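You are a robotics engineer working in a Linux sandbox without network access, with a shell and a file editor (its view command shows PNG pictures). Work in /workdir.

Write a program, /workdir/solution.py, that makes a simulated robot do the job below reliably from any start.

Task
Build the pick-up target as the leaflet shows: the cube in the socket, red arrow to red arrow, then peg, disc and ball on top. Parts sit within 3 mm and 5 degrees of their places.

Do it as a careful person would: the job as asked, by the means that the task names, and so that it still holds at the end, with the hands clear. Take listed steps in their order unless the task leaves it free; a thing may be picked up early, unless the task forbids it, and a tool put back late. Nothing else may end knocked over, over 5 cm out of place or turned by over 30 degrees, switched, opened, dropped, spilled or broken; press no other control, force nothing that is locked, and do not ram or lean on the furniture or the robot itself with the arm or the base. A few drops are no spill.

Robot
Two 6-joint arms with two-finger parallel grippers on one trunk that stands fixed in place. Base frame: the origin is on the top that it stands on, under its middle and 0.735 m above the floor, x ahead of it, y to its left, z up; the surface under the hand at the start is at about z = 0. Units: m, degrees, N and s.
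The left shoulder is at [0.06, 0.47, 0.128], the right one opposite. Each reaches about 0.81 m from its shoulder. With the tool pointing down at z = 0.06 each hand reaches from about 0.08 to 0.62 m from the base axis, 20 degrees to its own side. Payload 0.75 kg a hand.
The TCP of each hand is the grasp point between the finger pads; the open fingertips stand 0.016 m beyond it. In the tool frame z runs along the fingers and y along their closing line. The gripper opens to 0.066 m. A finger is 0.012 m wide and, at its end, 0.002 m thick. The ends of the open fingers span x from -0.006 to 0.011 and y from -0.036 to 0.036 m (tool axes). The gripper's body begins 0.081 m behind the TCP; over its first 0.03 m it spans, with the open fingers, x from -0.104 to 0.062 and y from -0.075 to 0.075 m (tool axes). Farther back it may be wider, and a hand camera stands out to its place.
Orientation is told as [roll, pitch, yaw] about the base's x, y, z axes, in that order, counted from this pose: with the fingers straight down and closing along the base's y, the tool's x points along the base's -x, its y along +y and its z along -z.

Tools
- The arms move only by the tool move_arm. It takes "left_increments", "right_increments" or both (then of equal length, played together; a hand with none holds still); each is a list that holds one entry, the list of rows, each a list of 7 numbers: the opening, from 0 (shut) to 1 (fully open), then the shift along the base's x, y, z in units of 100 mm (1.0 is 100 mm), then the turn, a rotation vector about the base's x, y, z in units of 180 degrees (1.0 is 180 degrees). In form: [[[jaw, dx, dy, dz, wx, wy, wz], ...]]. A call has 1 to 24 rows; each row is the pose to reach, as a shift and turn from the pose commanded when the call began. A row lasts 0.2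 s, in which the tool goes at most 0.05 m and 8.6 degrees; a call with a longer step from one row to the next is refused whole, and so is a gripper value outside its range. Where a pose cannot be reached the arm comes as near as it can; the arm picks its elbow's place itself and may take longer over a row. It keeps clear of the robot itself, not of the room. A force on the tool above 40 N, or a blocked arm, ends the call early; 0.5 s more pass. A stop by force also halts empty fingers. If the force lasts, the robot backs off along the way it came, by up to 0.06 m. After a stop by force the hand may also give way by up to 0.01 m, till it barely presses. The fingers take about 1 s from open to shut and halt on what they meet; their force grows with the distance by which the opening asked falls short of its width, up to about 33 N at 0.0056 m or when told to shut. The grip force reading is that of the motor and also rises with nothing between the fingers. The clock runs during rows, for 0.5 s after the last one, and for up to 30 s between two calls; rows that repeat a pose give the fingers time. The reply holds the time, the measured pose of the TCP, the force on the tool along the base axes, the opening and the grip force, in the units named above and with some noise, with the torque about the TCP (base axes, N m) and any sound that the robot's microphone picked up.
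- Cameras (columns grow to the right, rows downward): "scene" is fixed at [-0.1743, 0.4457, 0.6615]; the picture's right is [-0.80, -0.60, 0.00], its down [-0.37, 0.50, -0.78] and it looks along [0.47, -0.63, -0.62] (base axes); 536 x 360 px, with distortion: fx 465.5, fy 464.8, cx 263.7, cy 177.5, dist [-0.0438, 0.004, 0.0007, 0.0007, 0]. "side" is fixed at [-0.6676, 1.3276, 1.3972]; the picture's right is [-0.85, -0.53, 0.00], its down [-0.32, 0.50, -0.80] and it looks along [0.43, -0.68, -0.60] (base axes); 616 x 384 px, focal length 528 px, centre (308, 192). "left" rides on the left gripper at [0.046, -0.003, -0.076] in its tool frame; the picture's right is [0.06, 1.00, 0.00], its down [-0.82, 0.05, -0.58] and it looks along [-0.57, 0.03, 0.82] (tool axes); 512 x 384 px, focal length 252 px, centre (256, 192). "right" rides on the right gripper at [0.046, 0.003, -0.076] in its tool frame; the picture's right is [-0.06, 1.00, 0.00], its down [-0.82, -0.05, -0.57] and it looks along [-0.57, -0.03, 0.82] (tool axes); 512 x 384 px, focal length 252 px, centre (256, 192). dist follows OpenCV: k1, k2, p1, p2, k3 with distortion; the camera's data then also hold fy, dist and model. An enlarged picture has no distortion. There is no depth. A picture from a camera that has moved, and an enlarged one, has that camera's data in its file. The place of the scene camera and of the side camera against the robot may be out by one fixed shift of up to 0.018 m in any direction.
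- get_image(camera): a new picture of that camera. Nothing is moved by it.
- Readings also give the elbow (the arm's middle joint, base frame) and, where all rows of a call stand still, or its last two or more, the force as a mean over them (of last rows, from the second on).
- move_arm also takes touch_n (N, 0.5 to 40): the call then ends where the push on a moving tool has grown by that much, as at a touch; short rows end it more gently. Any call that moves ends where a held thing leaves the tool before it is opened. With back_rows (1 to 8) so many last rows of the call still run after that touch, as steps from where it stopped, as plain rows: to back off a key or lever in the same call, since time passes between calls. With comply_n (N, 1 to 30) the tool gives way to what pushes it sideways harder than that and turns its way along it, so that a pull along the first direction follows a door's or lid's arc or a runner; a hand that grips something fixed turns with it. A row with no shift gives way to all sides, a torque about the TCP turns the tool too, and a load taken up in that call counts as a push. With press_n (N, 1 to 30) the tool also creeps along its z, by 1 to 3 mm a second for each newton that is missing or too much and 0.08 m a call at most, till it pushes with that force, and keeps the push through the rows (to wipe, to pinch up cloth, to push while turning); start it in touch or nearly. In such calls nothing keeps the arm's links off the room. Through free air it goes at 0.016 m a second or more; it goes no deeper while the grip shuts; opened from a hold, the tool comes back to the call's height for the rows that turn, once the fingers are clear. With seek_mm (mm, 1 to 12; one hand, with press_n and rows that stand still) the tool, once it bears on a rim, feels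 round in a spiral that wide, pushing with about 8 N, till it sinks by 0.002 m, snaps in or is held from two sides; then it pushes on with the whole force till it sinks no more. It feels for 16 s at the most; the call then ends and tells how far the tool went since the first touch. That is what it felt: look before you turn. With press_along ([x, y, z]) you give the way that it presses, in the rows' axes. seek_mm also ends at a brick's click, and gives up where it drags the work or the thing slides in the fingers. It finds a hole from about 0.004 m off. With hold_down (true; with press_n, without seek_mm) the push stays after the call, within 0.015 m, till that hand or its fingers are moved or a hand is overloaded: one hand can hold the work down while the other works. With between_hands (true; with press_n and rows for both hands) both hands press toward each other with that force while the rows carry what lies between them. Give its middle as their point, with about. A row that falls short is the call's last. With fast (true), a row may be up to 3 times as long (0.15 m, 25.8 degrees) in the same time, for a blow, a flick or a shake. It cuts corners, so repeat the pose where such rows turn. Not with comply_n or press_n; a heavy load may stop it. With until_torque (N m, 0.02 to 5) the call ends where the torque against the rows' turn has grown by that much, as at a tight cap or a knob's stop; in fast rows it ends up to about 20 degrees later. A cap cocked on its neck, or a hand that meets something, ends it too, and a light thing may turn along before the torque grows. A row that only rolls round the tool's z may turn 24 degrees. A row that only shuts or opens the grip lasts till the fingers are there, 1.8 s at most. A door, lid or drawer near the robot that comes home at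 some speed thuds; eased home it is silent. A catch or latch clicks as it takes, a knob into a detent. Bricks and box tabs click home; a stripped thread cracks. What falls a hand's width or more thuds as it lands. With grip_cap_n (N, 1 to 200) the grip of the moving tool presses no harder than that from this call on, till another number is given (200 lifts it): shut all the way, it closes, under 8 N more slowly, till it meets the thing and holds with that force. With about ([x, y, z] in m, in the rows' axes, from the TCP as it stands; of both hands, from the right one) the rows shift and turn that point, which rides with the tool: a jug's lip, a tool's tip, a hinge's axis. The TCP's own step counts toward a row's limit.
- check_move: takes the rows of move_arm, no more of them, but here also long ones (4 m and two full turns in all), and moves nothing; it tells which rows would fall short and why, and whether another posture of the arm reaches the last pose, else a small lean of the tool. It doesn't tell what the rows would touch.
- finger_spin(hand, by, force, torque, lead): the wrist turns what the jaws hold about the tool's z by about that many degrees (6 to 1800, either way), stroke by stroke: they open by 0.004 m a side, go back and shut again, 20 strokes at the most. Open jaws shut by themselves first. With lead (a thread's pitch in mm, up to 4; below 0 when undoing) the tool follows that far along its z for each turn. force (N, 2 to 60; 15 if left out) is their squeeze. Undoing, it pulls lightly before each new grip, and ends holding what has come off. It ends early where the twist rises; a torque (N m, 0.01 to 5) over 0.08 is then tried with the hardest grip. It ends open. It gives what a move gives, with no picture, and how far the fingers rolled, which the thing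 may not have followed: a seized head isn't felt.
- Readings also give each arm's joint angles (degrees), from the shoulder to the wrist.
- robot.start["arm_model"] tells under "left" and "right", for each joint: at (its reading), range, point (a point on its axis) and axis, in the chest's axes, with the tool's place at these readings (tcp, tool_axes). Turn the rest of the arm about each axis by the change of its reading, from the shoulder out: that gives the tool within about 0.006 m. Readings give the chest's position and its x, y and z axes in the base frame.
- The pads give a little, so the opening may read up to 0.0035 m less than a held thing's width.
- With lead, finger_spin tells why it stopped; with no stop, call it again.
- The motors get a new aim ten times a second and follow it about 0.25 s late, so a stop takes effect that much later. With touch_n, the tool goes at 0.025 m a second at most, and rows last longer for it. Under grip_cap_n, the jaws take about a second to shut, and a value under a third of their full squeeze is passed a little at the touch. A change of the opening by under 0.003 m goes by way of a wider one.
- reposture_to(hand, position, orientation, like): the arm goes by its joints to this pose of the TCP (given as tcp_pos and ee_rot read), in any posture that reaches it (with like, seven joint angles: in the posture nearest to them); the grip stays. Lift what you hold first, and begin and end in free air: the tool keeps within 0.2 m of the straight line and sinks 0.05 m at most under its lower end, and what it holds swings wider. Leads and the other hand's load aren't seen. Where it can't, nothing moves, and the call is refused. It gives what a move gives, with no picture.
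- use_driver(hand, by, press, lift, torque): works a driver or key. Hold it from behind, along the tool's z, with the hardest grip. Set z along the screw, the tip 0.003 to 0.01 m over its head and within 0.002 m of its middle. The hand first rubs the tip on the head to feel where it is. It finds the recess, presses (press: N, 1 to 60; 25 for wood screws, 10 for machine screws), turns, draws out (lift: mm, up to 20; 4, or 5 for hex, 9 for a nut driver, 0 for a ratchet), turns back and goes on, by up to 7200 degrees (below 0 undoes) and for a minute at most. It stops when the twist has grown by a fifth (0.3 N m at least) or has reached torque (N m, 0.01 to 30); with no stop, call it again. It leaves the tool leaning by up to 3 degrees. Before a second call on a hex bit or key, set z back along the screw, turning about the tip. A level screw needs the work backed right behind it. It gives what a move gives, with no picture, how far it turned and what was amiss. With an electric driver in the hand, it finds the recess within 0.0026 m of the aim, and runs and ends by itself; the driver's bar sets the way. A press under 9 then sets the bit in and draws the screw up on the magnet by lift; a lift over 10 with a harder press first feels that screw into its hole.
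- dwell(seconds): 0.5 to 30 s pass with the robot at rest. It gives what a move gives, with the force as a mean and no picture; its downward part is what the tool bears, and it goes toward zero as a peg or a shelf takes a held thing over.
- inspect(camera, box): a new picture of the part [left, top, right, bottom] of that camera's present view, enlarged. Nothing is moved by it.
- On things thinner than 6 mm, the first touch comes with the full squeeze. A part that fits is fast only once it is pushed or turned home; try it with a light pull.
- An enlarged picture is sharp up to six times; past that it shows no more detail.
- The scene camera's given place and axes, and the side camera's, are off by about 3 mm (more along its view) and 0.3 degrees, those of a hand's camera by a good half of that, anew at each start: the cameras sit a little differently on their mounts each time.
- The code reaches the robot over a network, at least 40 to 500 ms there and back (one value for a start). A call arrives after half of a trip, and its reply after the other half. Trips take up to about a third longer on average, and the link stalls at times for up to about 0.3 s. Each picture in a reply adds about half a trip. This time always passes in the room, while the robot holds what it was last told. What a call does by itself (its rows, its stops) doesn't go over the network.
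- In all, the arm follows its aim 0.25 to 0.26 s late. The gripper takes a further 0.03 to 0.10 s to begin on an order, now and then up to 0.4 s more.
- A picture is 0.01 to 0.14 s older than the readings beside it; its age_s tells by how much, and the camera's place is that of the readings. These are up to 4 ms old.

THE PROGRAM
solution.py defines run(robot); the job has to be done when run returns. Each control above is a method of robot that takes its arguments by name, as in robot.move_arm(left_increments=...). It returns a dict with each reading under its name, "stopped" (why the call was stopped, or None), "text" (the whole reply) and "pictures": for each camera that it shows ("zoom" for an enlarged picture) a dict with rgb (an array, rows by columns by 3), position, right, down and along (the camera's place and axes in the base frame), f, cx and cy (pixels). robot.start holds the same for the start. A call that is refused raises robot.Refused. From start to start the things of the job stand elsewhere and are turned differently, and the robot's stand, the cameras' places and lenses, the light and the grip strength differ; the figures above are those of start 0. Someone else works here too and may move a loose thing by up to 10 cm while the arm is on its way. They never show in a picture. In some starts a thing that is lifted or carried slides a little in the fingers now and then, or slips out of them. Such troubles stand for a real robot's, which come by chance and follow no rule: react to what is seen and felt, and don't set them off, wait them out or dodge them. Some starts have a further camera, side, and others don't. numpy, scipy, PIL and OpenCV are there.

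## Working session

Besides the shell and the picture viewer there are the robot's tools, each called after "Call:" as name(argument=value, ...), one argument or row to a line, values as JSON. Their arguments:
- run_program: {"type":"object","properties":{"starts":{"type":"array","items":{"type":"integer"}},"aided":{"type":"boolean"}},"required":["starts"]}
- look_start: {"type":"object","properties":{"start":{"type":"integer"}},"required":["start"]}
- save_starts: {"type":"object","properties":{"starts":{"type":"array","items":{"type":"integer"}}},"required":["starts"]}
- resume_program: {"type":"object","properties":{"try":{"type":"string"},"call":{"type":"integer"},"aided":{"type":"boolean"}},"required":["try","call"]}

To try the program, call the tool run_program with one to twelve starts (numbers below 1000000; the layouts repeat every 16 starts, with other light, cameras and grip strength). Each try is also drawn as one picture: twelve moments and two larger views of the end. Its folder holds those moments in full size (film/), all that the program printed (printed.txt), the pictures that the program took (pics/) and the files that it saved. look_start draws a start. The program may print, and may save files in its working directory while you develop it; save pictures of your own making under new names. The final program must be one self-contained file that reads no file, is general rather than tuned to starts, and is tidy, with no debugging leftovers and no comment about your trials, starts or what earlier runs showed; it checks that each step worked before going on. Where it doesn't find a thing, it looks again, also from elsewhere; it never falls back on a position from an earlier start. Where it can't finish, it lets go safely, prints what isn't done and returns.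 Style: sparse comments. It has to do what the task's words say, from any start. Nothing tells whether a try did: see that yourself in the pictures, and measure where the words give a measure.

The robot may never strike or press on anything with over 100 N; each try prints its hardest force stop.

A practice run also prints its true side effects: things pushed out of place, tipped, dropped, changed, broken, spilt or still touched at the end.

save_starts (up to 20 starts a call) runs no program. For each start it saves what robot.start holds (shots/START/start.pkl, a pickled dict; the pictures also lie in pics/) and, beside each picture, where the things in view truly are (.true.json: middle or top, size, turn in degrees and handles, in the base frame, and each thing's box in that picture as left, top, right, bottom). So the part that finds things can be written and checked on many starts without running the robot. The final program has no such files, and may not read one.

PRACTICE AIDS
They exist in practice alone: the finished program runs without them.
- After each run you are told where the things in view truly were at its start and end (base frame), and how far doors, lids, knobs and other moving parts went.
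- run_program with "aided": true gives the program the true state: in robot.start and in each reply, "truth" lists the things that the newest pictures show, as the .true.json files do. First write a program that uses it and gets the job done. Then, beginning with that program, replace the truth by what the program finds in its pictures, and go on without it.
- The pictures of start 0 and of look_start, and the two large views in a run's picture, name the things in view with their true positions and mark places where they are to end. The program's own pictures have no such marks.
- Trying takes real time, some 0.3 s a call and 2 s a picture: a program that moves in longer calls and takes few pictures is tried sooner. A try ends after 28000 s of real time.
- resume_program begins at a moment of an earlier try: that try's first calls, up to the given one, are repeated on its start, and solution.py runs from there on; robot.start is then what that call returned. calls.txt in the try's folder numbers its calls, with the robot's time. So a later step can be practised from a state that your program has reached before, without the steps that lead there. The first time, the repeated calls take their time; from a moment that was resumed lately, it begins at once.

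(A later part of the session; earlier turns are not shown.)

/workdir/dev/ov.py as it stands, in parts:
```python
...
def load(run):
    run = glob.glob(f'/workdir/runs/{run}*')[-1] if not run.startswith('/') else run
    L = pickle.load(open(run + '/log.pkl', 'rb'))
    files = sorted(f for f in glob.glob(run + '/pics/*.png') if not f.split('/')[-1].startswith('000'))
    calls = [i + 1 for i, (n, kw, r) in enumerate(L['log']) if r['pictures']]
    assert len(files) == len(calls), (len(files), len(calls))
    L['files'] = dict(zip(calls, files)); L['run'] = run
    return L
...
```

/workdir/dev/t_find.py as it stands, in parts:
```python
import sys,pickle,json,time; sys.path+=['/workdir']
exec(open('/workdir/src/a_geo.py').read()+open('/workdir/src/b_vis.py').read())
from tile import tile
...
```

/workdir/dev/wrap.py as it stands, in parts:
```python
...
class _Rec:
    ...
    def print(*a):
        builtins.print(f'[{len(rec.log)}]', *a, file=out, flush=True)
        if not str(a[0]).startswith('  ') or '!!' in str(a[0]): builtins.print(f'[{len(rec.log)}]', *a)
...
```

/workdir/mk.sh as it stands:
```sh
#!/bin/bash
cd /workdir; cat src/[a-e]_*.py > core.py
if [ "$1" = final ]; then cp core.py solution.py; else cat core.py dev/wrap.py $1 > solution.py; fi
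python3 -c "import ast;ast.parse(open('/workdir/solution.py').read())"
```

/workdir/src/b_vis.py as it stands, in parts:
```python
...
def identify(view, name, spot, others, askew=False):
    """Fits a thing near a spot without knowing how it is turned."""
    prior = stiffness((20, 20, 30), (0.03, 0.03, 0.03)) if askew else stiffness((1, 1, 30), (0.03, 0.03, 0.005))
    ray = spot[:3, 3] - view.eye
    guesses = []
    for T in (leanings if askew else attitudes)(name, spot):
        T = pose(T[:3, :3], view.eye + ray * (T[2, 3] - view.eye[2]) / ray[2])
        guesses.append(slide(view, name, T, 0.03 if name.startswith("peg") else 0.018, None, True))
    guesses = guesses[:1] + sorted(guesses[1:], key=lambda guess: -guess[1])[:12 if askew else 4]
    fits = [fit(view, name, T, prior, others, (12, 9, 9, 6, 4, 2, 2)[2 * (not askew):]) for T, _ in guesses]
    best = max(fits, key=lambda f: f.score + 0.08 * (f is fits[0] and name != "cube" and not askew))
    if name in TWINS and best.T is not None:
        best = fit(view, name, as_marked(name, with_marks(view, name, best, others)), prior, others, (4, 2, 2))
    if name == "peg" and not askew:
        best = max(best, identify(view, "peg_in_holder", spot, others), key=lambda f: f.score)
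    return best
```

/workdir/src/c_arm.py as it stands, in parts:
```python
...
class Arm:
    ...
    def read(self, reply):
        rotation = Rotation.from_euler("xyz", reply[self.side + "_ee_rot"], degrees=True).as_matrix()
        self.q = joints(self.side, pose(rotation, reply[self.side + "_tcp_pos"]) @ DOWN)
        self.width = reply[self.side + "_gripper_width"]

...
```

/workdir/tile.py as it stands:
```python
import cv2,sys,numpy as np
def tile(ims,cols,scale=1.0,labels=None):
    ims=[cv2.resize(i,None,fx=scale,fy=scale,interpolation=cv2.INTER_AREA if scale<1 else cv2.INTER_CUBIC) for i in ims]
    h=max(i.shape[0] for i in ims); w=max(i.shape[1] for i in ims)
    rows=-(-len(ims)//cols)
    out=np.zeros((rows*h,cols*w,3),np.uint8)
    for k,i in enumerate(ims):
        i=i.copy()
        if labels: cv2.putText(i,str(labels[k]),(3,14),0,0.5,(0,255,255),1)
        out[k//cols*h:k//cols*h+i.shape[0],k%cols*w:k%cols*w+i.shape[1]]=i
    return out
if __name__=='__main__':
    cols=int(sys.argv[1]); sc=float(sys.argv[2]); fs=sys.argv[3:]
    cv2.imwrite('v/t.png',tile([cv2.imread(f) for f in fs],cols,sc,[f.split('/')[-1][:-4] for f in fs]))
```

Call:
run_program(
  starts=[1000,1001,1002,1003,1004,1005,1006,1007,1008,1009,1010,1011],
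)

```text
start 1000: the program ran to its end; ended at 244 s after 183 calls; force stops 0; side effects: none; picture: runs/023_start1000/film.png
truly, at the start (base frame, m): drilled cube middle [0.162, 0.189, 0.025], turned 94.0 degrees; round peg middle [0.255, -0.212, 0.048], turned 90.0 degrees; cup disc middle [0.247, 0.195, 0.013], turned -7.0 degrees; hard ball middle [0.318, -0.159, 0.025], turned 150.0 degrees; leaflet middle [0.48, -0.077, 0.133], turned -93.0 degrees; camera middle [0.535, 0.45, 0.044], turned -65.0 degrees; tennis ball middle [0.565, -0.45, 0.033], turned -90.0 degrees
truly, at the end (base frame, m): drilled cube middle [0.245, -0.05, 0.033], turned -90.0 degrees; round peg middle [0.245, -0.05, 0.07], turned 115.0 degrees; cup disc middle [0.245, -0.049, 0.109], turned -22.0 degrees; hard ball middle [0.245, -0.049, 0.143], turned 179.0 degrees; clipboard middle [0.365, -0.57, 0.009], turned -93.0 degrees; camera middle [0.535, 0.45, 0.044], turned -65.0 degrees; tennis ball middle [0.565, -0.45, 0.033], turned -90.0 degrees; leaflet middle [0.48, -0.077, 0.133], turned -93.0 degrees
Cube, peg, disc and ball sit in their places.

start 1001: the program ran to its end; ended at 247 s after 215 calls; force stops 0; side effects: none; picture: runs/023_start1001/film.png
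truly, at the start (base frame, m): drilled cube middle [0.181, 0.118, 0.025], turned -147.0 degrees; round peg middle [0.305, -0.162, 0.048], turned 90.0 degrees; cup disc middle [0.326, 0.129, 0.013], turned 110.0 degrees; hard ball middle [0.314, -0.103, 0.025], turned -17.0 degrees; leaflet middle [0.55, 0.007, 0.133], turned -89.0 degrees; tennis ball middle [0.615, -0.4, 0.033], turned -90.0 degrees; clipboard middle [0.415, -0.52, 0.009], turned -93.0 degrees
truly, at the end (base frame, m): drilled cube middle [0.295, 0.0, 0.033], turned -90.0 degrees; round peg middle [0.295, 0.0, 0.07], turned 104.0 degrees; cup disc middle [0.295, 0.0, 0.109], turned 104.0 degrees; hard ball middle [0.295, 0.0, 0.143], turned -17.0 degrees; clipboard middle [0.415, -0.52, 0.009], turned -93.0 degrees; camera middle [0.585, 0.5, 0.044], turned -65.0 degrees; tennis ball middle [0.615, -0.4, 0.033], turned -90.0 degrees
The cube is not where it was
The peg is not where it was
Cube, peg, disc and ball sit in their places.

start 1002: the program ran to its end; ended at 204 s after 177 calls; force stops 0; side effects: none; picture: runs/023_start1002/film.png
truly, at the start (base frame, m): drilled cube middle [0.278, 0.145, 0.025], turned 174.0 degrees; round peg middle [0.205, -0.212, 0.048], turned 90.0 degrees; cup disc middle [0.182, 0.132, 0.013], turned -136.0 degrees; hard ball middle [0.292, -0.248, 0.025], turned -149.0 degrees; leaflet middle [0.461, -0.025, 0.133], turned -89.0 degrees; tennis ball middle [0.515, -0.45, 0.033], turned -90.0 degrees
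truly, at the end (base frame, m): drilled cube middle [0.195, -0.05, 0.033], turned -90.0 degrees; round peg middle [0.195, -0.05, 0.07], turned 105.0 degrees; cup disc middle [0.195, -0.049, 0.109], turned -150.0 degrees; hard ball middle [0.194, -0.049, 0.143], turned -119.0 degrees; camera middle [0.485, 0.45, 0.044], turned -65.0 degrees; tennis ball middle [0.515, -0.45, 0.033], turned -90.0 degrees; clipboard middle [0.315, -0.57, 0.009], turned -93.0 degrees
Cube, peg, disc and ball sit in their places.

start 1003: the program ran to its end; ended at 259 s after 203 calls; force stops 0; side effects: none; picture: runs/023_start1003/film.png
truly, at the start (base frame, m): drilled cube middle [0.337, -0.117, 0.025], turned -163.0 degrees; round peg middle [0.255, -0.262, 0.048], turned 90.0 degrees; cup disc middle [0.244, -0.005, 0.013], turned 55.0 degrees; hard ball middle [0.235, -0.418, 0.025], turned 88.0 degrees; leaflet middle [0.486, -0.111, 0.133], turned -92.0 degrees; clipboard middle [0.365, -0.62, 0.009], turned -93.0 degrees; tennis ball middle [0.565, -0.5, 0.033], turned -90.0 degrees
truly, at the end (base frame, m): drilled cube middle [0.246, -0.099, 0.033], turned -90.0 degrees; round peg middle [0.246, -0.1, 0.07], turned 100.0 degrees; cup disc middle [0.246, -0.1, 0.109], turned 62.0 degrees; hard ball middle [0.246, -0.1, 0.143], turned 148.0 degrees; clipboard middle [0.365, -0.62, 0.009], turned -93.0 degrees; tennis ball middle [0.565, -0.5, 0.033], turned -90.0 degrees; camera middle [0.535, 0.4, 0.044], turned -65.0 degrees; leaflet middle [0.486, -0.111, 0.133], turned -92.0 degrees
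The ball is not seen to sit in its place
Cube, peg, disc and ball sit in their places.

start 1004: the program ran to its end; ended at 265 s after 204 calls; force stops 0; side effects: none; picture: runs/023_start1004/film.png
truly, at the start (base frame, m): drilled cube middle [0.29, 0.007, 0.025], turned -170.0 degrees; round peg middle [0.305, -0.262, 0.048], turned 90.0 degrees; cup disc middle [0.256, 0.253, 0.013], turned -92.0 degrees; hard ball middle [0.236, -0.083, 0.033], turned 41.0 degrees; leaflet middle [0.464, -0.092, 0.133], turned -96.0 degrees; camera middle [0.585, 0.4, 0.044], turned -65.0 degrees
truly, at the end (base frame, m): drilled cube middle [0.296, -0.1, 0.033], turned -90.0 degrees; round peg middle [0.296, -0.1, 0.07], turned 103.0 degrees; cup disc middle [0.296, -0.1, 0.109], turned 15.0 degrees; hard ball middle [0.296, -0.1, 0.143], turned 118.0 degrees; clipboard middle [0.415, -0.62, 0.009], turned -93.0 degrees; camera middle [0.585, 0.4, 0.044], turned -65.0 degrees; tennis ball middle [0.615, -0.5, 0.033], turned -90.0 degrees; leaflet middle [0.464, -0.092, 0.133], turned -96.0 degrees
The disc is not where it was
Cube, peg, disc and ball sit in their places.

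start 1005: the program ran to its end; ended at 229 s after 186 calls; force stops 0; side effects: none; picture: runs/023_start1005/film.png
truly, at the start (base frame, m): drilled cube middle [0.251, 0.241, 0.025], turned -94.0 degrees; round peg middle [0.255, -0.062, 0.048], turned 90.0 degrees; cup disc middle [0.221, 0.308, 0.013], turned -93.0 degrees; hard ball middle [0.235, 0.16, 0.033], turned -4.0 degrees; leaflet middle [0.432, 0.127, 0.133], turned -94.0 degrees; camera middle [0.535, 0.6, 0.044], turned -65.0 degrees; tennis ball middle [0.565, -0.3, 0.033], turned -90.0 degrees
truly, at the end (base frame, m): drilled cube middle [0.245, 0.1, 0.033], turned -90.0 degrees; round peg middle [0.245, 0.1, 0.07], turned 99.0 degrees; cup disc middle [0.245, 0.1, 0.109], turned -114.0 degrees; hard ball middle [0.245, 0.1, 0.143], turned 14.0 degrees; clipboard middle [0.365, -0.42, 0.009], turned -93.0 degrees; camera middle [0.535, 0.6, 0.044], turned -65.0 degrees; tennis ball middle [0.565, -0.3, 0.033], turned -90.0 degrees; leaflet middle [0.432, 0.127, 0.133], turned -94.0 degrees
The cube is not where it was
Cube, peg, disc and ball sit in their places.

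start 1006: the program ran to its end; ended at 286 s after 238 calls; force stops 0; side effects: none; picture: runs/023_start1006/film.png
truly, at the start (base frame, m): drilled cube middle [0.345, -0.045, 0.025], turned -25.0 degrees; round peg middle [0.255, -0.112, 0.048], turned 90.0 degrees; cup disc middle [0.306, 0.2, 0.013], turned 46.0 degrees; hard ball middle [0.387, -0.192, 0.025], turned -60.0 degrees; leaflet middle [0.502, 0.065, 0.133], turned -90.0 degrees; tennis ball middle [0.565, -0.35, 0.033], turned -90.0 degrees; clipboard middle [0.365, -0.47, 0.009], turned -93.0 degrees
truly, at the end (base frame, m): drilled cube middle [0.245, 0.05, 0.033], turned -90.0 degrees; round peg middle [0.246, 0.05, 0.07], turned 97.0 degrees; cup disc middle [0.246, 0.05, 0.109], turned 24.0 degrees; hard ball middle [0.246, 0.05, 0.143], turned -59.0 degrees; clipboard middle [0.365, -0.47, 0.009], turned -93.0 degrees; camera middle [0.535, 0.55, 0.044], turned -65.0 degrees; tennis ball middle [0.565, -0.35, 0.033], turned -90.0 degrees; leaflet middle [0.502, 0.065, 0.133], turned -90.0 degrees
The peg is not where it was
Cube, peg, disc and ball sit in their places.

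start 1007: the program ran to its end; ended at 299 s after 204 calls; force stops 0; side effects: none; picture: runs/023_start1007/film.png
truly, at the start (base frame, m): drilled cube middle [0.264, 0.214, 0.025], turned -39.0 degrees; round peg middle [0.305, -0.062, 0.048], turned 90.0 degrees; cup disc middle [0.074, 0.199, 0.013], turned 53.0 degrees; hard ball middle [0.344, -0.189, 0.025], turned 55.0 degrees; leaflet middle [0.471, 0.123, 0.133], turned -85.0 degrees; tennis ball middle [0.615, -0.3, 0.033], turned -90.0 degrees; clipboard middle [0.415, -0.42, 0.009], turned -93.0 degrees
truly, at the end (base frame, m): drilled cube middle [0.295, 0.1, 0.033], turned -90.0 degrees; round peg middle [0.295, 0.1, 0.07], turned 100.0 degrees; cup disc middle [0.295, 0.1, 0.109], turned 78.0 degrees; hard ball middle [0.295, 0.1, 0.143], turned 54.0 degrees; clipboard middle [0.415, -0.42, 0.009], turned -93.0 degrees; camera middle [0.585, 0.6, 0.044], turned -65.0 degrees; tennis ball middle [0.615, -0.3, 0.033], turned -90.0 degrees; leaflet middle [0.471, 0.123, 0.133], turned -85.0 degrees
The cube is not where it was
Cube, peg, disc and ball sit in their places.

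start 1008: the program ran to its end; ended at 206 s after 181 calls; force stops 0; side effects: none; picture: runs/023_start1008/film.png
truly, at the start (base frame, m): drilled cube middle [0.341, -0.151, 0.025], turned 102.0 degrees; round peg middle [0.255, -0.212, 0.048], turned 90.0 degrees; cup disc middle [0.126, 0.076, 0.013], turned 90.0 degrees; hard ball middle [0.258, -0.153, 0.025], turned -176.0 degrees; leaflet middle [0.496, -0.056, 0.133], turned -93.0 degrees; tennis ball middle [0.565, -0.45, 0.033], turned -90.0 degrees; clipboard middle [0.365, -0.57, 0.009], turned -93.0 degrees
truly, at the end (base frame, m): drilled cube middle [0.245, -0.05, 0.033], turned -90.0 degrees; round peg middle [0.245, -0.05, 0.07], turned 106.0 degrees; cup disc middle [0.245, -0.05, 0.109], turned 91.0 degrees; hard ball middle [0.245, -0.05, 0.143], turned -176.0 degrees; clipboard middle [0.365, -0.57, 0.009], turned -93.0 degrees; camera middle [0.535, 0.45, 0.044], turned -65.0 degrees; tennis ball middle [0.565, -0.45, 0.033], turned -90.0 degrees; leaflet middle [0.496, -0.056, 0.133], turned -93.0 degrees
Cube, peg, disc and ball sit in their places.

start 1009: the program ran to its end; ended at 209 s after 174 calls; force stops 0; side effects: none; picture: runs/023_start1009/film.png
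truly, at the start (base frame, m): drilled cube middle [0.16, 0.293, 0.025], turned -87.0 degrees; round peg middle [0.205, -0.162, 0.048], turned 90.0 degrees; cup disc middle [0.165, 0.143, 0.013], turned 131.0 degrees; hard ball middle [0.226, -0.066, 0.033], turned 145.0 degrees; leaflet middle [0.437, -0.08, 0.133], turned -94.0 degrees; camera middle [0.485, 0.5, 0.044], turned -65.0 degrees
truly, at the end (base frame, m): drilled cube middle [0.195, 0.0, 0.033], turned -90.0 degrees; round peg middle [0.195, 0.0, 0.07], turned 103.0 degrees; cup disc middle [0.195, 0.0, 0.109], turned 133.0 degrees; hard ball middle [0.195, 0.0, 0.143], turned 131.0 degrees; camera middle [0.485, 0.5, 0.044], turned -65.0 degrees; clipboard middle [0.315, -0.52, 0.009], turned -93.0 degrees; tennis ball middle [0.515, -0.4, 0.033], turned -90.0 degrees; leaflet middle [0.437, -0.08, 0.133], turned -94.0 degrees
Cube, peg, disc and ball sit in their places.

start 1010: the program ran to its end; ended at 268 s after 185 calls; force stops 0; side effects: none; picture: runs/023_start1010/film.png
truly, at the start (base frame, m): drilled cube middle [0.314, 0.329, 0.025], turned 127.0 degrees; round peg middle [0.255, -0.212, 0.048], turned 90.0 degrees; cup disc middle [0.135, 0.183, 0.013], turned -22.0 degrees; hard ball middle [0.333, -0.235, 0.025], turned -139.0 degrees; leaflet middle [0.466, 0.058, 0.133], turned -89.0 degrees; camera middle [0.535, 0.45, 0.044], turned -65.0 degrees; tennis ball middle [0.565, -0.45, 0.033], turned -90.0 degrees
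truly, at the end (base frame, m): drilled cube middle [0.245, -0.05, 0.033], turned -90.0 degrees; round peg middle [0.244, -0.05, 0.07], turned 108.0 degrees; cup disc middle [0.245, -0.05, 0.109], turned -24.0 degrees; hard ball middle [0.245, -0.05, 0.143], turned -109.0 degrees; clipboard middle [0.365, -0.57, 0.009], turned -93.0 degrees; camera middle [0.535, 0.45, 0.044], turned -65.0 degrees; tennis ball middle [0.565, -0.45, 0.033], turned -90.0 degrees; leaflet middle [0.466, 0.058, 0.133], turned -89.0 degrees
Cube, peg, disc and ball sit in their places.

start 1011: the program ran to its end; ended at 253 s after 183 calls; force stops 0; side effects: none; picture: runs/023_start1011/film.png
truly, at the start (base frame, m): drilled cube middle [0.18, -0.083, 0.025], turned -178.0 degrees; round peg middle [0.355, -0.212, 0.048], turned 90.0 degrees; cup disc middle [0.516, 0.295, 0.013], turned 172.0 degrees; hard ball middle [0.326, 0.005, 0.033], turned -158.0 degrees; leaflet middle [0.574, -0.143, 0.133], turned -79.0 degrees
truly, at the end (base frame, m): drilled cube middle [0.345, -0.05, 0.033], turned -90.0 degrees; round peg middle [0.345, -0.051, 0.07], turned 111.0 degrees; cup disc middle [0.345, -0.05, 0.109], turned 128.0 degrees; hard ball middle [0.345, -0.05, 0.143], turned -157.0 degrees; clipboard middle [0.465, -0.57, 0.009], turned -93.0 degrees; camera middle [0.635, 0.45, 0.044], turned -65.0 degrees; tennis ball middle [0.665, -0.45, 0.033], turned -90.0 degrees; leaflet middle [0.574, -0.143, 0.133], turned -79.0 degrees
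The ball is not where it was
Cube, peg, disc and ball sit in their places.
```

View /workdir/runs/023_start1006/film.png

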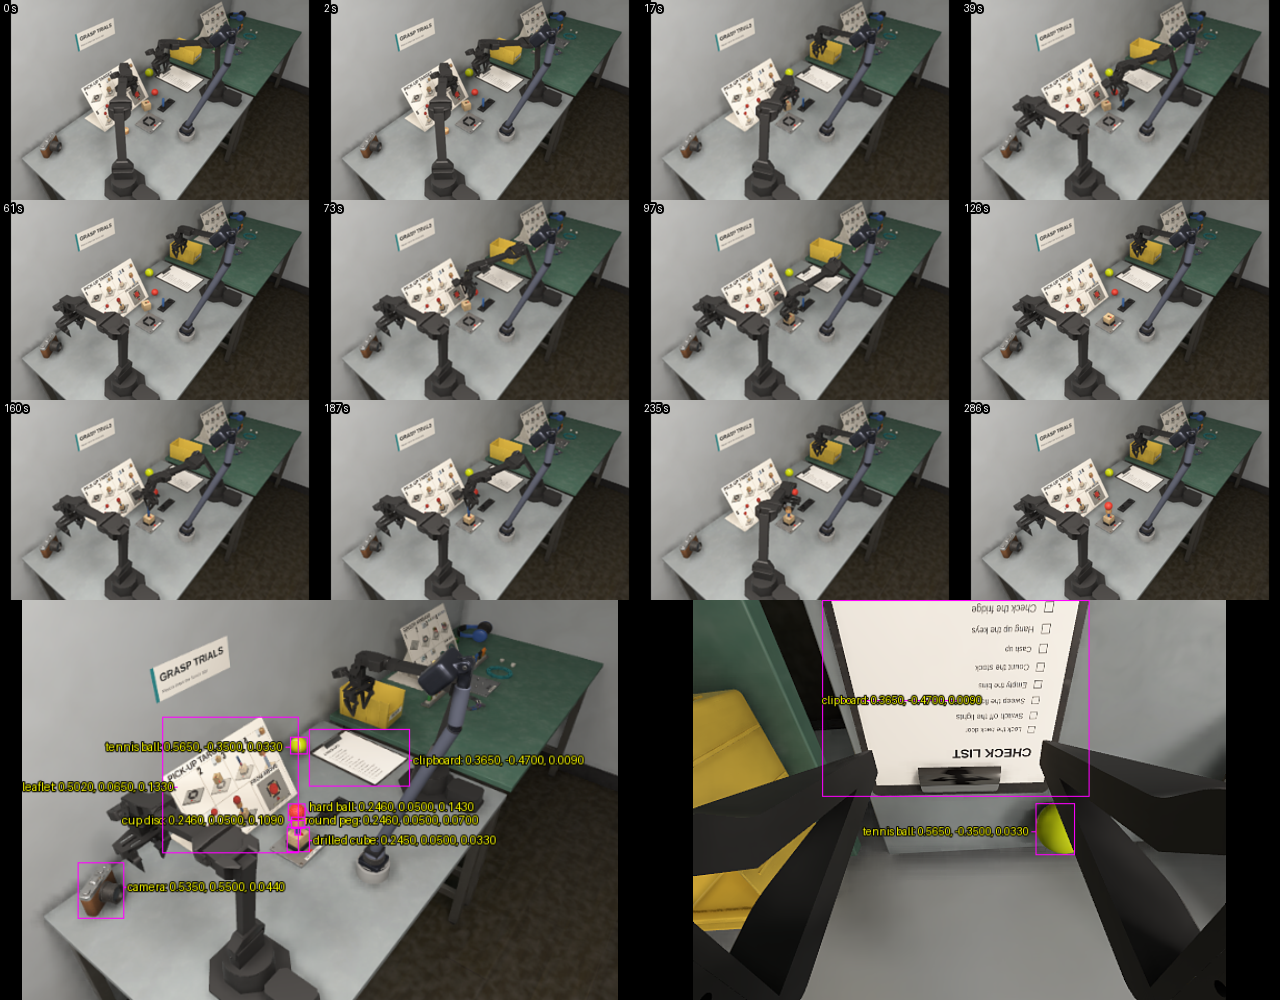

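```bash
cd /workdir && ls runs/023_start1006 && sed -n 80,135p runs/023_start1006/calls.txt | cut -c1-110
```

```text
calls.txt
film
film.png
pics
printed.txt
solution.py
80 89.0 s inspect
81 90.3 s move_arm
82 91.4 s move_arm
83 92.5 s move_arm
84 93.7 s move_arm
85 94.8 s move_arm
86 96.7 s move_arm
87 98.2 s move_arm
88 99.3 s move_arm
89 100.3 s move_arm
90 101.8 s move_arm
91 104.3 s move_arm
92 104.5 s inspect
93 104.9 s inspect
94 110.4 s move_arm
95 110.6 s inspect
96 111.0 s inspect
97 111.3 s inspect
98 111.6 s inspect
99 111.9 s inspect
100 121.1 s move_arm
101 121.3 s inspect
102 121.7 s get_image
103 121.9 s get_image
104 125.5 s move_arm
105 125.7 s inspect
106 126.1 s inspect
107 126.4 s get_image
108 126.7 s inspect
109 127.1 s inspect
110 127.5 s inspect
111 127.8 s inspect
112 132.1 s move_arm
113 132.3 s inspect
114 134.3 s move_arm
115 134.5 s inspect
116 135.8 s move_arm
117 137.9 s move_arm
118 138.1 s inspect
119 139.3 s move_arm
120 141.0 s move_arm
121 143.7 s move_arm
122 143.9 s inspect
123 147.0 s move_arm
124 147.2 s inspect
125 147.5 s inspect
126 149.4 s move_arm
127 149.6 s inspect
128 149.9 s inspect
129 151.3 s move_arm
130 152.4 s move_arm
131 153.5 s move_arm
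132 155.4 s move_arm
133 156.7 s move_arm
134 157.8 s move_arm
135 158.0 s inspect
```

```bash
cd /workdir && cat > dev/pics.py <<'E'
import sys,glob,cv2; sys.path+=['/workdir/dev']
from tile import tile
run=glob.glob(f'/workdir/runs/{sys.argv[1]}')[-1]
calls=[int(l.split()[0]) for l in open(run+'/calls.txt') if l.split()[-1] in ('inspect','get_image')]
files=sorted(f for f in glob.glob(run+'/pics/*.png') if not f.split('/')[-1].startswith('000'))
assert len(calls)==len(files)
m=dict(zip(calls,files)); cs=[int(c) for c in sys.argv[2:]]
cv2.imwrite('/workdir/v/t.png',tile([cv2.resize(cv2.imread(m[c]),(512,384)) for c in cs],3,1,[str(c) for c in cs]))
print([m[c] for c in cs])
E
python3 dev/pics.py 023_start1006 97 101 102 103 113 115; sed -n 84,112p runs/023_start1001/calls.txt | tr '\n' ';'
```

```text
['/workdir/runs/023_start1006/pics/112_zoom.png', '/workdir/runs/023_start1006/pics/117_zoom.png', '/workdir/runs/023_start1006/pics/118_right.png', '/workdir/runs/023_start1006/pics/119_right.png', '/workdir/runs/023_start1006/pics/129_zoom.png', '/workdir/runs/023_start1006/pics/132_zoom.png']
84 96.6 s move_arm;85 96.7 s inspect;86 98.5 s move_arm;87 100.6 s move_arm;88 100.7 s inspect;89 104.7 s move_arm;90 104.8 s inspect;91 104.9 s inspect;92 106.9 s move_arm;93 107.0 s inspect;94 107.2 s inspect;95 108.3 s move_arm;96 109.3 s move_arm;97 111.1 s move_arm;98 112.5 s move_arm;99 113.5 s move_arm;100 114.5 s move_arm;101 115.9 s move_arm;102 118.3 s move_arm;103 118.3 s inspect;104 118.6 s inspect;105 123.3 s move_arm;106 123.4 s inspect;107 123.7 s inspect;108 123.8 s inspect;109 123.9 s inspect;110 133.2 s move_arm;111 133.3 s inspect;112 133.4 s get_image;
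```

View /workdir/v/t.png

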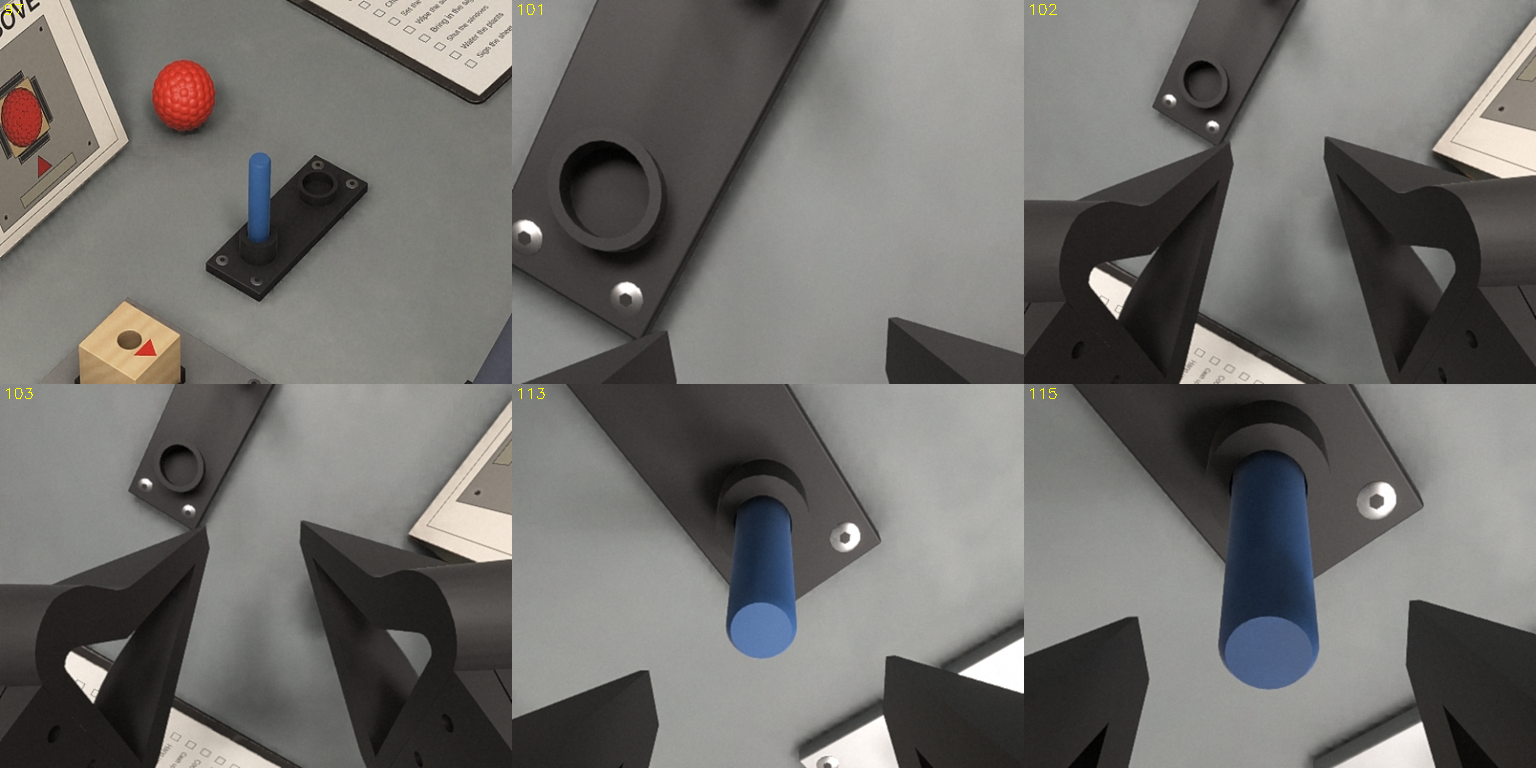

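```bash
cd /workdir && cp solution.py final_v1.py && ./mk.sh
```

```text
(no output)
```

Call:
run_program(
  starts=[1001,1006,1003],
  aided=true,
)

```text
start 1001: the program ran to its end; ended at 214 s after 197 calls; force stops 0; side effects: none; picture: runs/024_start1001/film.png
truly, at the start (base frame, m): drilled cube middle [0.181, 0.118, 0.025], turned -147.0 degrees; round peg middle [0.305, -0.162, 0.048], turned 90.0 degrees; cup disc middle [0.326, 0.129, 0.013], turned 110.0 degrees; hard ball middle [0.314, -0.103, 0.025], turned -17.0 degrees; leaflet middle [0.55, 0.007, 0.133], turned -89.0 degrees; tennis ball middle [0.615, -0.4, 0.033], turned -90.0 degrees; clipboard middle [0.415, -0.52, 0.009], turned -93.0 degrees
truly, at the end (base frame, m): drilled cube middle [0.295, 0.0, 0.033], turned -90.0 degrees; round peg middle [0.295, 0.0, 0.07], turned 102.0 degrees; cup disc middle [0.295, 0.0, 0.109], turned 105.0 degrees; hard ball middle [0.295, 0.0, 0.143], turned -17.0 degrees; clipboard middle [0.415, -0.52, 0.009], turned -93.0 degrees; camera middle [0.585, 0.5, 0.044], turned -65.0 degrees; tennis ball middle [0.615, -0.4, 0.033], turned -90.0 degrees
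[55] plan cube left cost 0.2 tilt 8 
[77] lower cube [ 0.56 -0.68  0.16] [-2.6  4.9  7. ]
[95] plan peg right cost 0.0 tilt 8 
[112] lower peg [1.14 1.76 0.47] [-5.3 -9.9  3.9]
[131] plan disc left cost 0.0 tilt 8 
[135] The disc is not where it was
[140] plan disc left cost 0.0 tilt 8 
[170] plan ball right cost 0.3 tilt 0 
[197] Cube, peg, disc and ball sit in their places.
[197] cpu 17 sim 213.9

start 1006: the program ran to its end; ended at 275 s after 224 calls; force stops 0; side effects: none; picture: runs/024_start1006/film.png
truly, at the start (base frame, m): drilled cube middle [0.345, -0.045, 0.025], turned -25.0 degrees; round peg middle [0.255, -0.112, 0.048], turned 90.0 degrees; cup disc middle [0.306, 0.2, 0.013], turned 46.0 degrees; hard ball middle [0.387, -0.192, 0.025], turned -60.0 degrees; leaflet middle [0.502, 0.065, 0.133], turned -90.0 degrees; tennis ball middle [0.565, -0.35, 0.033], turned -90.0 degrees; clipboard middle [0.365, -0.47, 0.009], turned -93.0 degrees
truly, at the end (base frame, m): drilled cube middle [0.245, 0.05, 0.033], turned -90.0 degrees; round peg middle [0.245, 0.051, 0.07], turned 100.0 degrees; cup disc middle [0.245, 0.05, 0.109], turned 39.0 degrees; hard ball middle [0.245, 0.05, 0.143], turned -58.0 degrees; clipboard middle [0.365, -0.47, 0.009], turned -93.0 degrees; camera middle [0.535, 0.55, 0.044], turned -65.0 degrees; tennis ball middle [0.565, -0.35, 0.033], turned -90.0 degrees; leaflet middle [0.502, 0.065, 0.133], turned -90.0 degrees
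[65] plan cube right cost 0.2 tilt 8 
[75]    !! stopped in row 10 (right hand): the held thing left the tool; the commanded pose is now the measured one []
[75] The cube slipped out of the fingers
[85] plan cube right cost 0.2 tilt 8 
[116] plan peg right cost 9.9 tilt 20 to [ 130.  -190.7    8. ] tilt 90.0 hd 60.0
[120] The peg is not where it was
[128] plan peg right cost 0.1 tilt 8 
[146] lower peg [1.51 2.11 0.29] [ -4.  -10.7   4. ]
[165] plan disc left cost 0.0 tilt 8 
[195] plan ball right cost 0.5 tilt 0 
[224] Cube, peg, disc and ball sit in their places.
[224] cpu 25 sim 275.0

start 1003: the program ran to its end; ended at 225 s after 175 calls; force stops 0; side effects: none; picture: runs/024_start1003/film.png
truly, at the start (base frame, m): drilled cube middle [0.337, -0.117, 0.025], turned -163.0 degrees; round peg middle [0.255, -0.262, 0.048], turned 90.0 degrees; cup disc middle [0.244, -0.005, 0.013], turned 55.0 degrees; hard ball middle [0.235, -0.418, 0.025], turned 88.0 degrees; leaflet middle [0.486, -0.111, 0.133], turned -92.0 degrees; clipboard middle [0.365, -0.62, 0.009], turned -93.0 degrees; tennis ball middle [0.565, -0.5, 0.033], turned -90.0 degrees
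truly, at the end (base frame, m): drilled cube middle [0.245, -0.1, 0.033], turned -90.0 degrees; round peg middle [0.245, -0.1, 0.07], turned 102.0 degrees; cup disc middle [0.245, -0.1, 0.109], turned 61.0 degrees; hard ball middle [0.245, -0.1, 0.143], turned 148.0 degrees; camera middle [0.535, 0.4, 0.044], turned -65.0 degrees; clipboard middle [0.365, -0.62, 0.009], turned -93.0 degrees; tennis ball middle [0.565, -0.5, 0.033], turned -90.0 degrees; leaflet middle [0.486, -0.111, 0.133], turned -92.0 degrees
[53] plan cube right cost 0.1 tilt 8 
[83] plan peg right cost 0.0 tilt 8 
[114] plan disc right cost 0.1 tilt 8 
[147] plan ball right cost 0.2 tilt 0 
[175] Cube, peg, disc and ball sit in their places.
[175] cpu 16 sim 224.5
```

```bash
cd /workdir && cp final_v1.py solution.py; for s in 1001 1006; do grep -E "(spot|track) (scene|side) peg|calib|plan" runs/024_start$s/detail.txt | cut -c1-150 | head -14; echo; done; grep -B3 -A6 "seated ball" runs/024_start1003/detail.txt | cut -c1-150
```

```text
[7]   spot scene peg (False,) 0.93 seen 1.00 marks - [ 302.19 -167.47   47.67] tilt 0.3 hd 3.1 | true [ 305. -162.   48.] tilt 0 yaw 90.0
[45]   spot scene peg (False,) 0.93 seen 1.00 marks - [ 306.31 -162.56   47.47] tilt 0.5 hd -0.5 | true [ 305. -162.   48.] tilt 0 yaw 90.0
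[51]   calib [295.38   1.11   8.  ] tilt 0.0 hd 0.4 [-1.43 -0.6  -0.03  3.11  1.35 -1.19  0.13 -0.07  0.01  2.93  0.4   0.37] [-0.13 -0.23  0.36  1.14
[53]   track scene peg 0.89 seen 0.74 marks - [ 306.13 -162.32   47.28] tilt 0.0 hd 0.5 | true [ 305. -162.   48.] tilt 0 yaw 90.0
[55] plan cube left cost 0.2 tilt 8 
[94]   track scene peg 0.89 seen 0.74 marks - [ 306.06 -162.24   47.32] tilt 0.0 hd 0.1 | true [ 305. -162.   48.] tilt 0 yaw 90.0
[95] plan peg right cost 0.0 tilt 8 
[129]   track scene peg 0.90 seen 0.62 marks - [294.9    1.18  71.07] tilt 0.1 hd -0.8 | true [295.  -1.  70.] tilt 0 yaw 101.0
[131] plan disc left cost 0.0 tilt 8 
[137]   track scene peg 0.90 seen 0.62 marks - [294.91   1.16  71.08] tilt 0.0 hd -0.8 | true [295.  -1.  70.] tilt 0 yaw 101.0
[140] plan disc left cost 0.0 tilt 8 
[170] plan ball right cost 0.3 tilt 0 

[7]   spot scene peg (False,) 0.94 seen 1.00 marks - [ 269.75 -109.39   47.87] tilt 0.1 hd 5.1 | true [ 255. -112.   48.] tilt 0 yaw 90.0
[49]   spot scene peg (False,) 0.92 seen 1.00 marks - [ 287.88 -158.51    8.67] tilt 88.9 hd 127.4 | true [ 255. -112.   48.] tilt 0 yaw 90.0
[60]   calib [245.57  49.25   8.  ] tilt 0.0 hd 0.8 [-1.58 -0.51 -0.28  2.9   1.84  0.29  0.36 -0.12 -0.   -1.18 -0.58  0.32] [ 0.2   0.03 -0.14 -0.84
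[62]   track scene peg 0.85 seen 0.76 marks - [ 287.63 -157.78    8.71] tilt 89.3 hd -55.2 | true [ 255. -112.   48.] tilt 0 yaw 90.0
[65] plan cube right cost 0.2 tilt 8 
[79]   track scene peg 0.85 seen 0.76 marks - [ 287.59 -157.76    8.73] tilt 89.3 hd -55.0 | true [ 255. -112.   48.] tilt 0 yaw 90.0
[85] plan cube right cost 0.2 tilt 8 
[114]   track scene peg 0.85 seen 0.76 marks - [ 287.64 -157.81    8.71] tilt 89.3 hd -55.3 | true [ 255. -112.   48.] tilt 0 yaw 90.0
[116] plan peg right cost 9.9 tilt 20 to [ 130.  -190.7    8. ] tilt 90.0 hd 60.0
[126]   spot scene peg (False,) 0.94 seen 1.00 marks - [ 255.63 -113.46   47.82] tilt 0.3 hd -3.9 | true [ 255. -112.   48.] tilt 0 yaw 90.0
[128] plan peg right cost 0.1 tilt 8 
[162]   track scene peg 0.88 seen 0.63 marks - [244.83  50.79  71.17] tilt 0.1 hd -1.0 | true [245.  51.  70.] tilt 0 yaw 101.0
[165] plan disc left cost 0.0 tilt 8 
[195] plan ball right cost 0.5 tilt 0 

[171]   track right cube 0.95 seen 0.32 marks 0.50/0.00 [ 247.65 -103.49   34.76] tilt 0.2 hd -0.4 | true [ 245. -100.   33.] tilt 0 yaw -90.0
[172]   track right disc 0.79 seen 0.10 marks 0.00/0.00 [ 247.62 -103.74  110.82] tilt 0.0 hd 0.4 | true [ 245. -100.  109.] tilt 0 yaw 61.0
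[173]   track right ball 0.79 seen 1.00 marks - [ 247.55 -104.    145.69] tilt 0.8 hd 3.2 | true [ 245. -100.  143.] tilt 1 yaw 148.0
[173]   seated ball True [-0.03 -0.37  0.  ]
[175]   track scene ball 0.85 seen 1.00 marks - [ 247.83 -102.81  143.67] tilt 0.1 hd -0.8 | true [ 245. -100.  143.] tilt 1 yaw 148.0
[175] Cube, peg, disc and ball sit in their places.
[175] cpu 16 sim 224.5
```

```bash
cd /workdir && cat > dev/t_pegs.py <<'E'
import sys,glob,pickle; sys.path+=['/workdir','/workdir/dev']
from core import *
rows=[]
for d in sorted(glob.glob('/workdir/runs/0*')):
    if d.split('/')[-1][:3]<'015': continue
    try: L=pickle.load(open(d+'/log.pkl','rb'))
    except Exception: continue
    by={}
    for f in L['fits']:
        if f[1].startswith('peg') and f[4] is not None: by.setdefault(f[0],[]).append(f)
    for c,fs in by.items():
        h=[f for f in fs if f[1]=='peg_in_holder']
        r=L['log'][c-1][2]; t=[x for x in r.get('truth') or [] if x['name']=='round peg']
        if not h or not t: continue
        t=t[0]; kind='holder' if abs(t['centre'][2]-.048)<.002 else 'lying' if 60<t['tilt']<120 else 'other'
        ly=max([f[5] for f in fs if f[1]=='peg' and abs(f[4][2,2])<.5],default=0); hs=max(f[5] for f in h)
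        if max(ly,hs)>.6: rows.append((kind,L['log'][c-1][1]['camera'],hs,ly,d.split('/')[-1],c))
for kind in ('holder','lying'):
    R=sorted([r for r in rows if r[0]==kind],key=lambda r:(r[2]-r[3])*(1 if kind=='holder' else -1))
    print(kind,len(R)); [print('  ',r[1],f'holder {r[2]:.2f} lying {r[3]:.2f}',r[4],r[5]) for r in R[:10]]
E
python3 dev/t_pegs.py; python3 dev/ov.py 024_start1006 7 49 126
```

```text
holder 167
   scene holder 0.18 lying 0.62 019_start56 112
   scene holder 0.25 lying 0.63 019_start56 113
   scene holder 0.92 lying 0.92 024_start1006 49
   scene holder 0.93 lying 0.92 024_start1001 45
   scene holder 0.94 lying 0.92 024_start1006 7
   scene holder 0.94 lying 0.92 024_start1006 126
   scene holder 0.93 lying 0.87 024_start1001 7
   scene holder 0.70 lying 0.58 018_start53 14
   scene holder 0.93 lying 0.80 015_start19 13
   scene holder 0.94 lying 0.79 022_start86 7
lying 68
   right holder 0.42 lying 0.95 020_start62 130
   left holder 0.31 lying 0.87 019_start62 353
   left holder 0.17 lying 0.75 020_start68 127
   left holder 0.15 lying 0.75 020_start54 159
   left holder 0.26 lying 0.86 019_start54 168
   left holder 0.10 lying 0.74 020_start68 146
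   left holder 0.24 lying 0.88 019_start62 209
   scene holder 0.21 lying 0.85 020_start54 147
   scene holder 0.20 lying 0.85 020_start68 121
   scene holder 0.20 lying 0.85 020_start68 140
```

View /workdir/v/t.png

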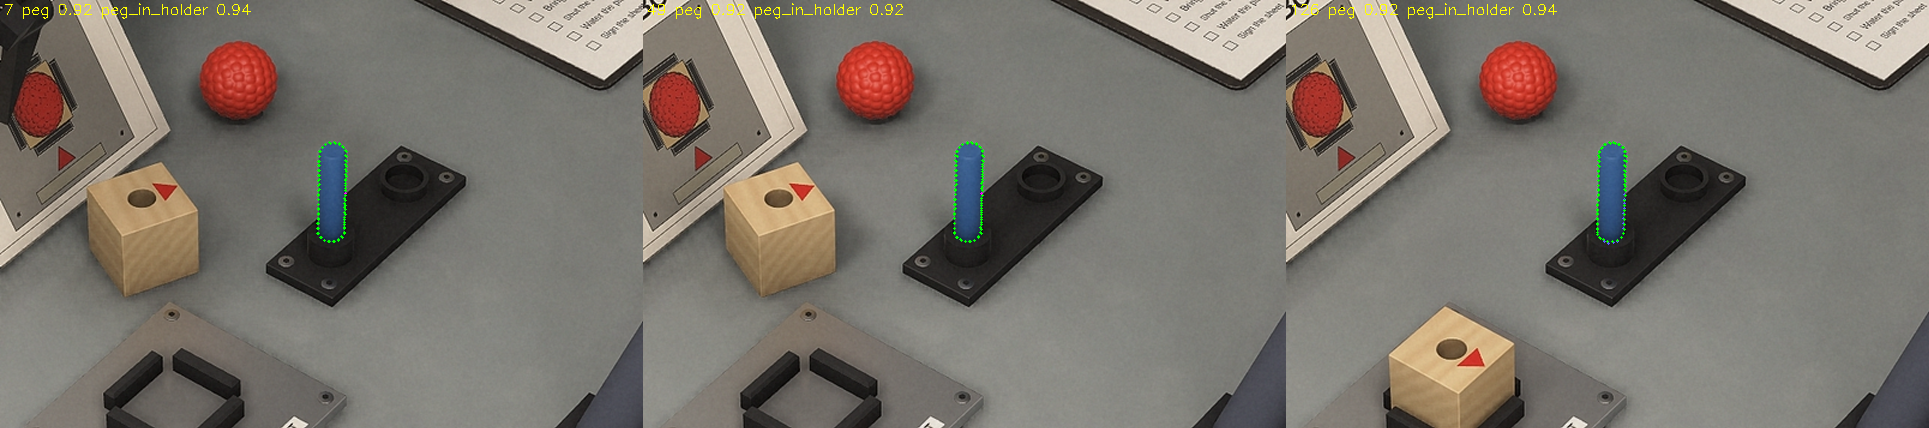

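```bash
cd /workdir && python3 - <<'E'
def rep(p,a,b):
    s=open(p).read(); assert s.count(a)==1,(p,a); open(p,'w').write(s.replace(a,b))
rep('src/b_vis.py','''        best = max(best, identify(view, "peg_in_holder", spot, others), key=lambda f: f.score)
    return best
''','''        # A peg that lies along the line of sight has much the same outline as one in its holder.
        standing = identify(view, "peg_in_holder", spot, others)
        lying = best.T is not None and abs(best.T[2, 2]) < 0.5
        if standing.score > max(best.score - 0.15 * lying, 0):
            return standing
    return best
''')
E
./mk.sh
```

```text
(no output)
```

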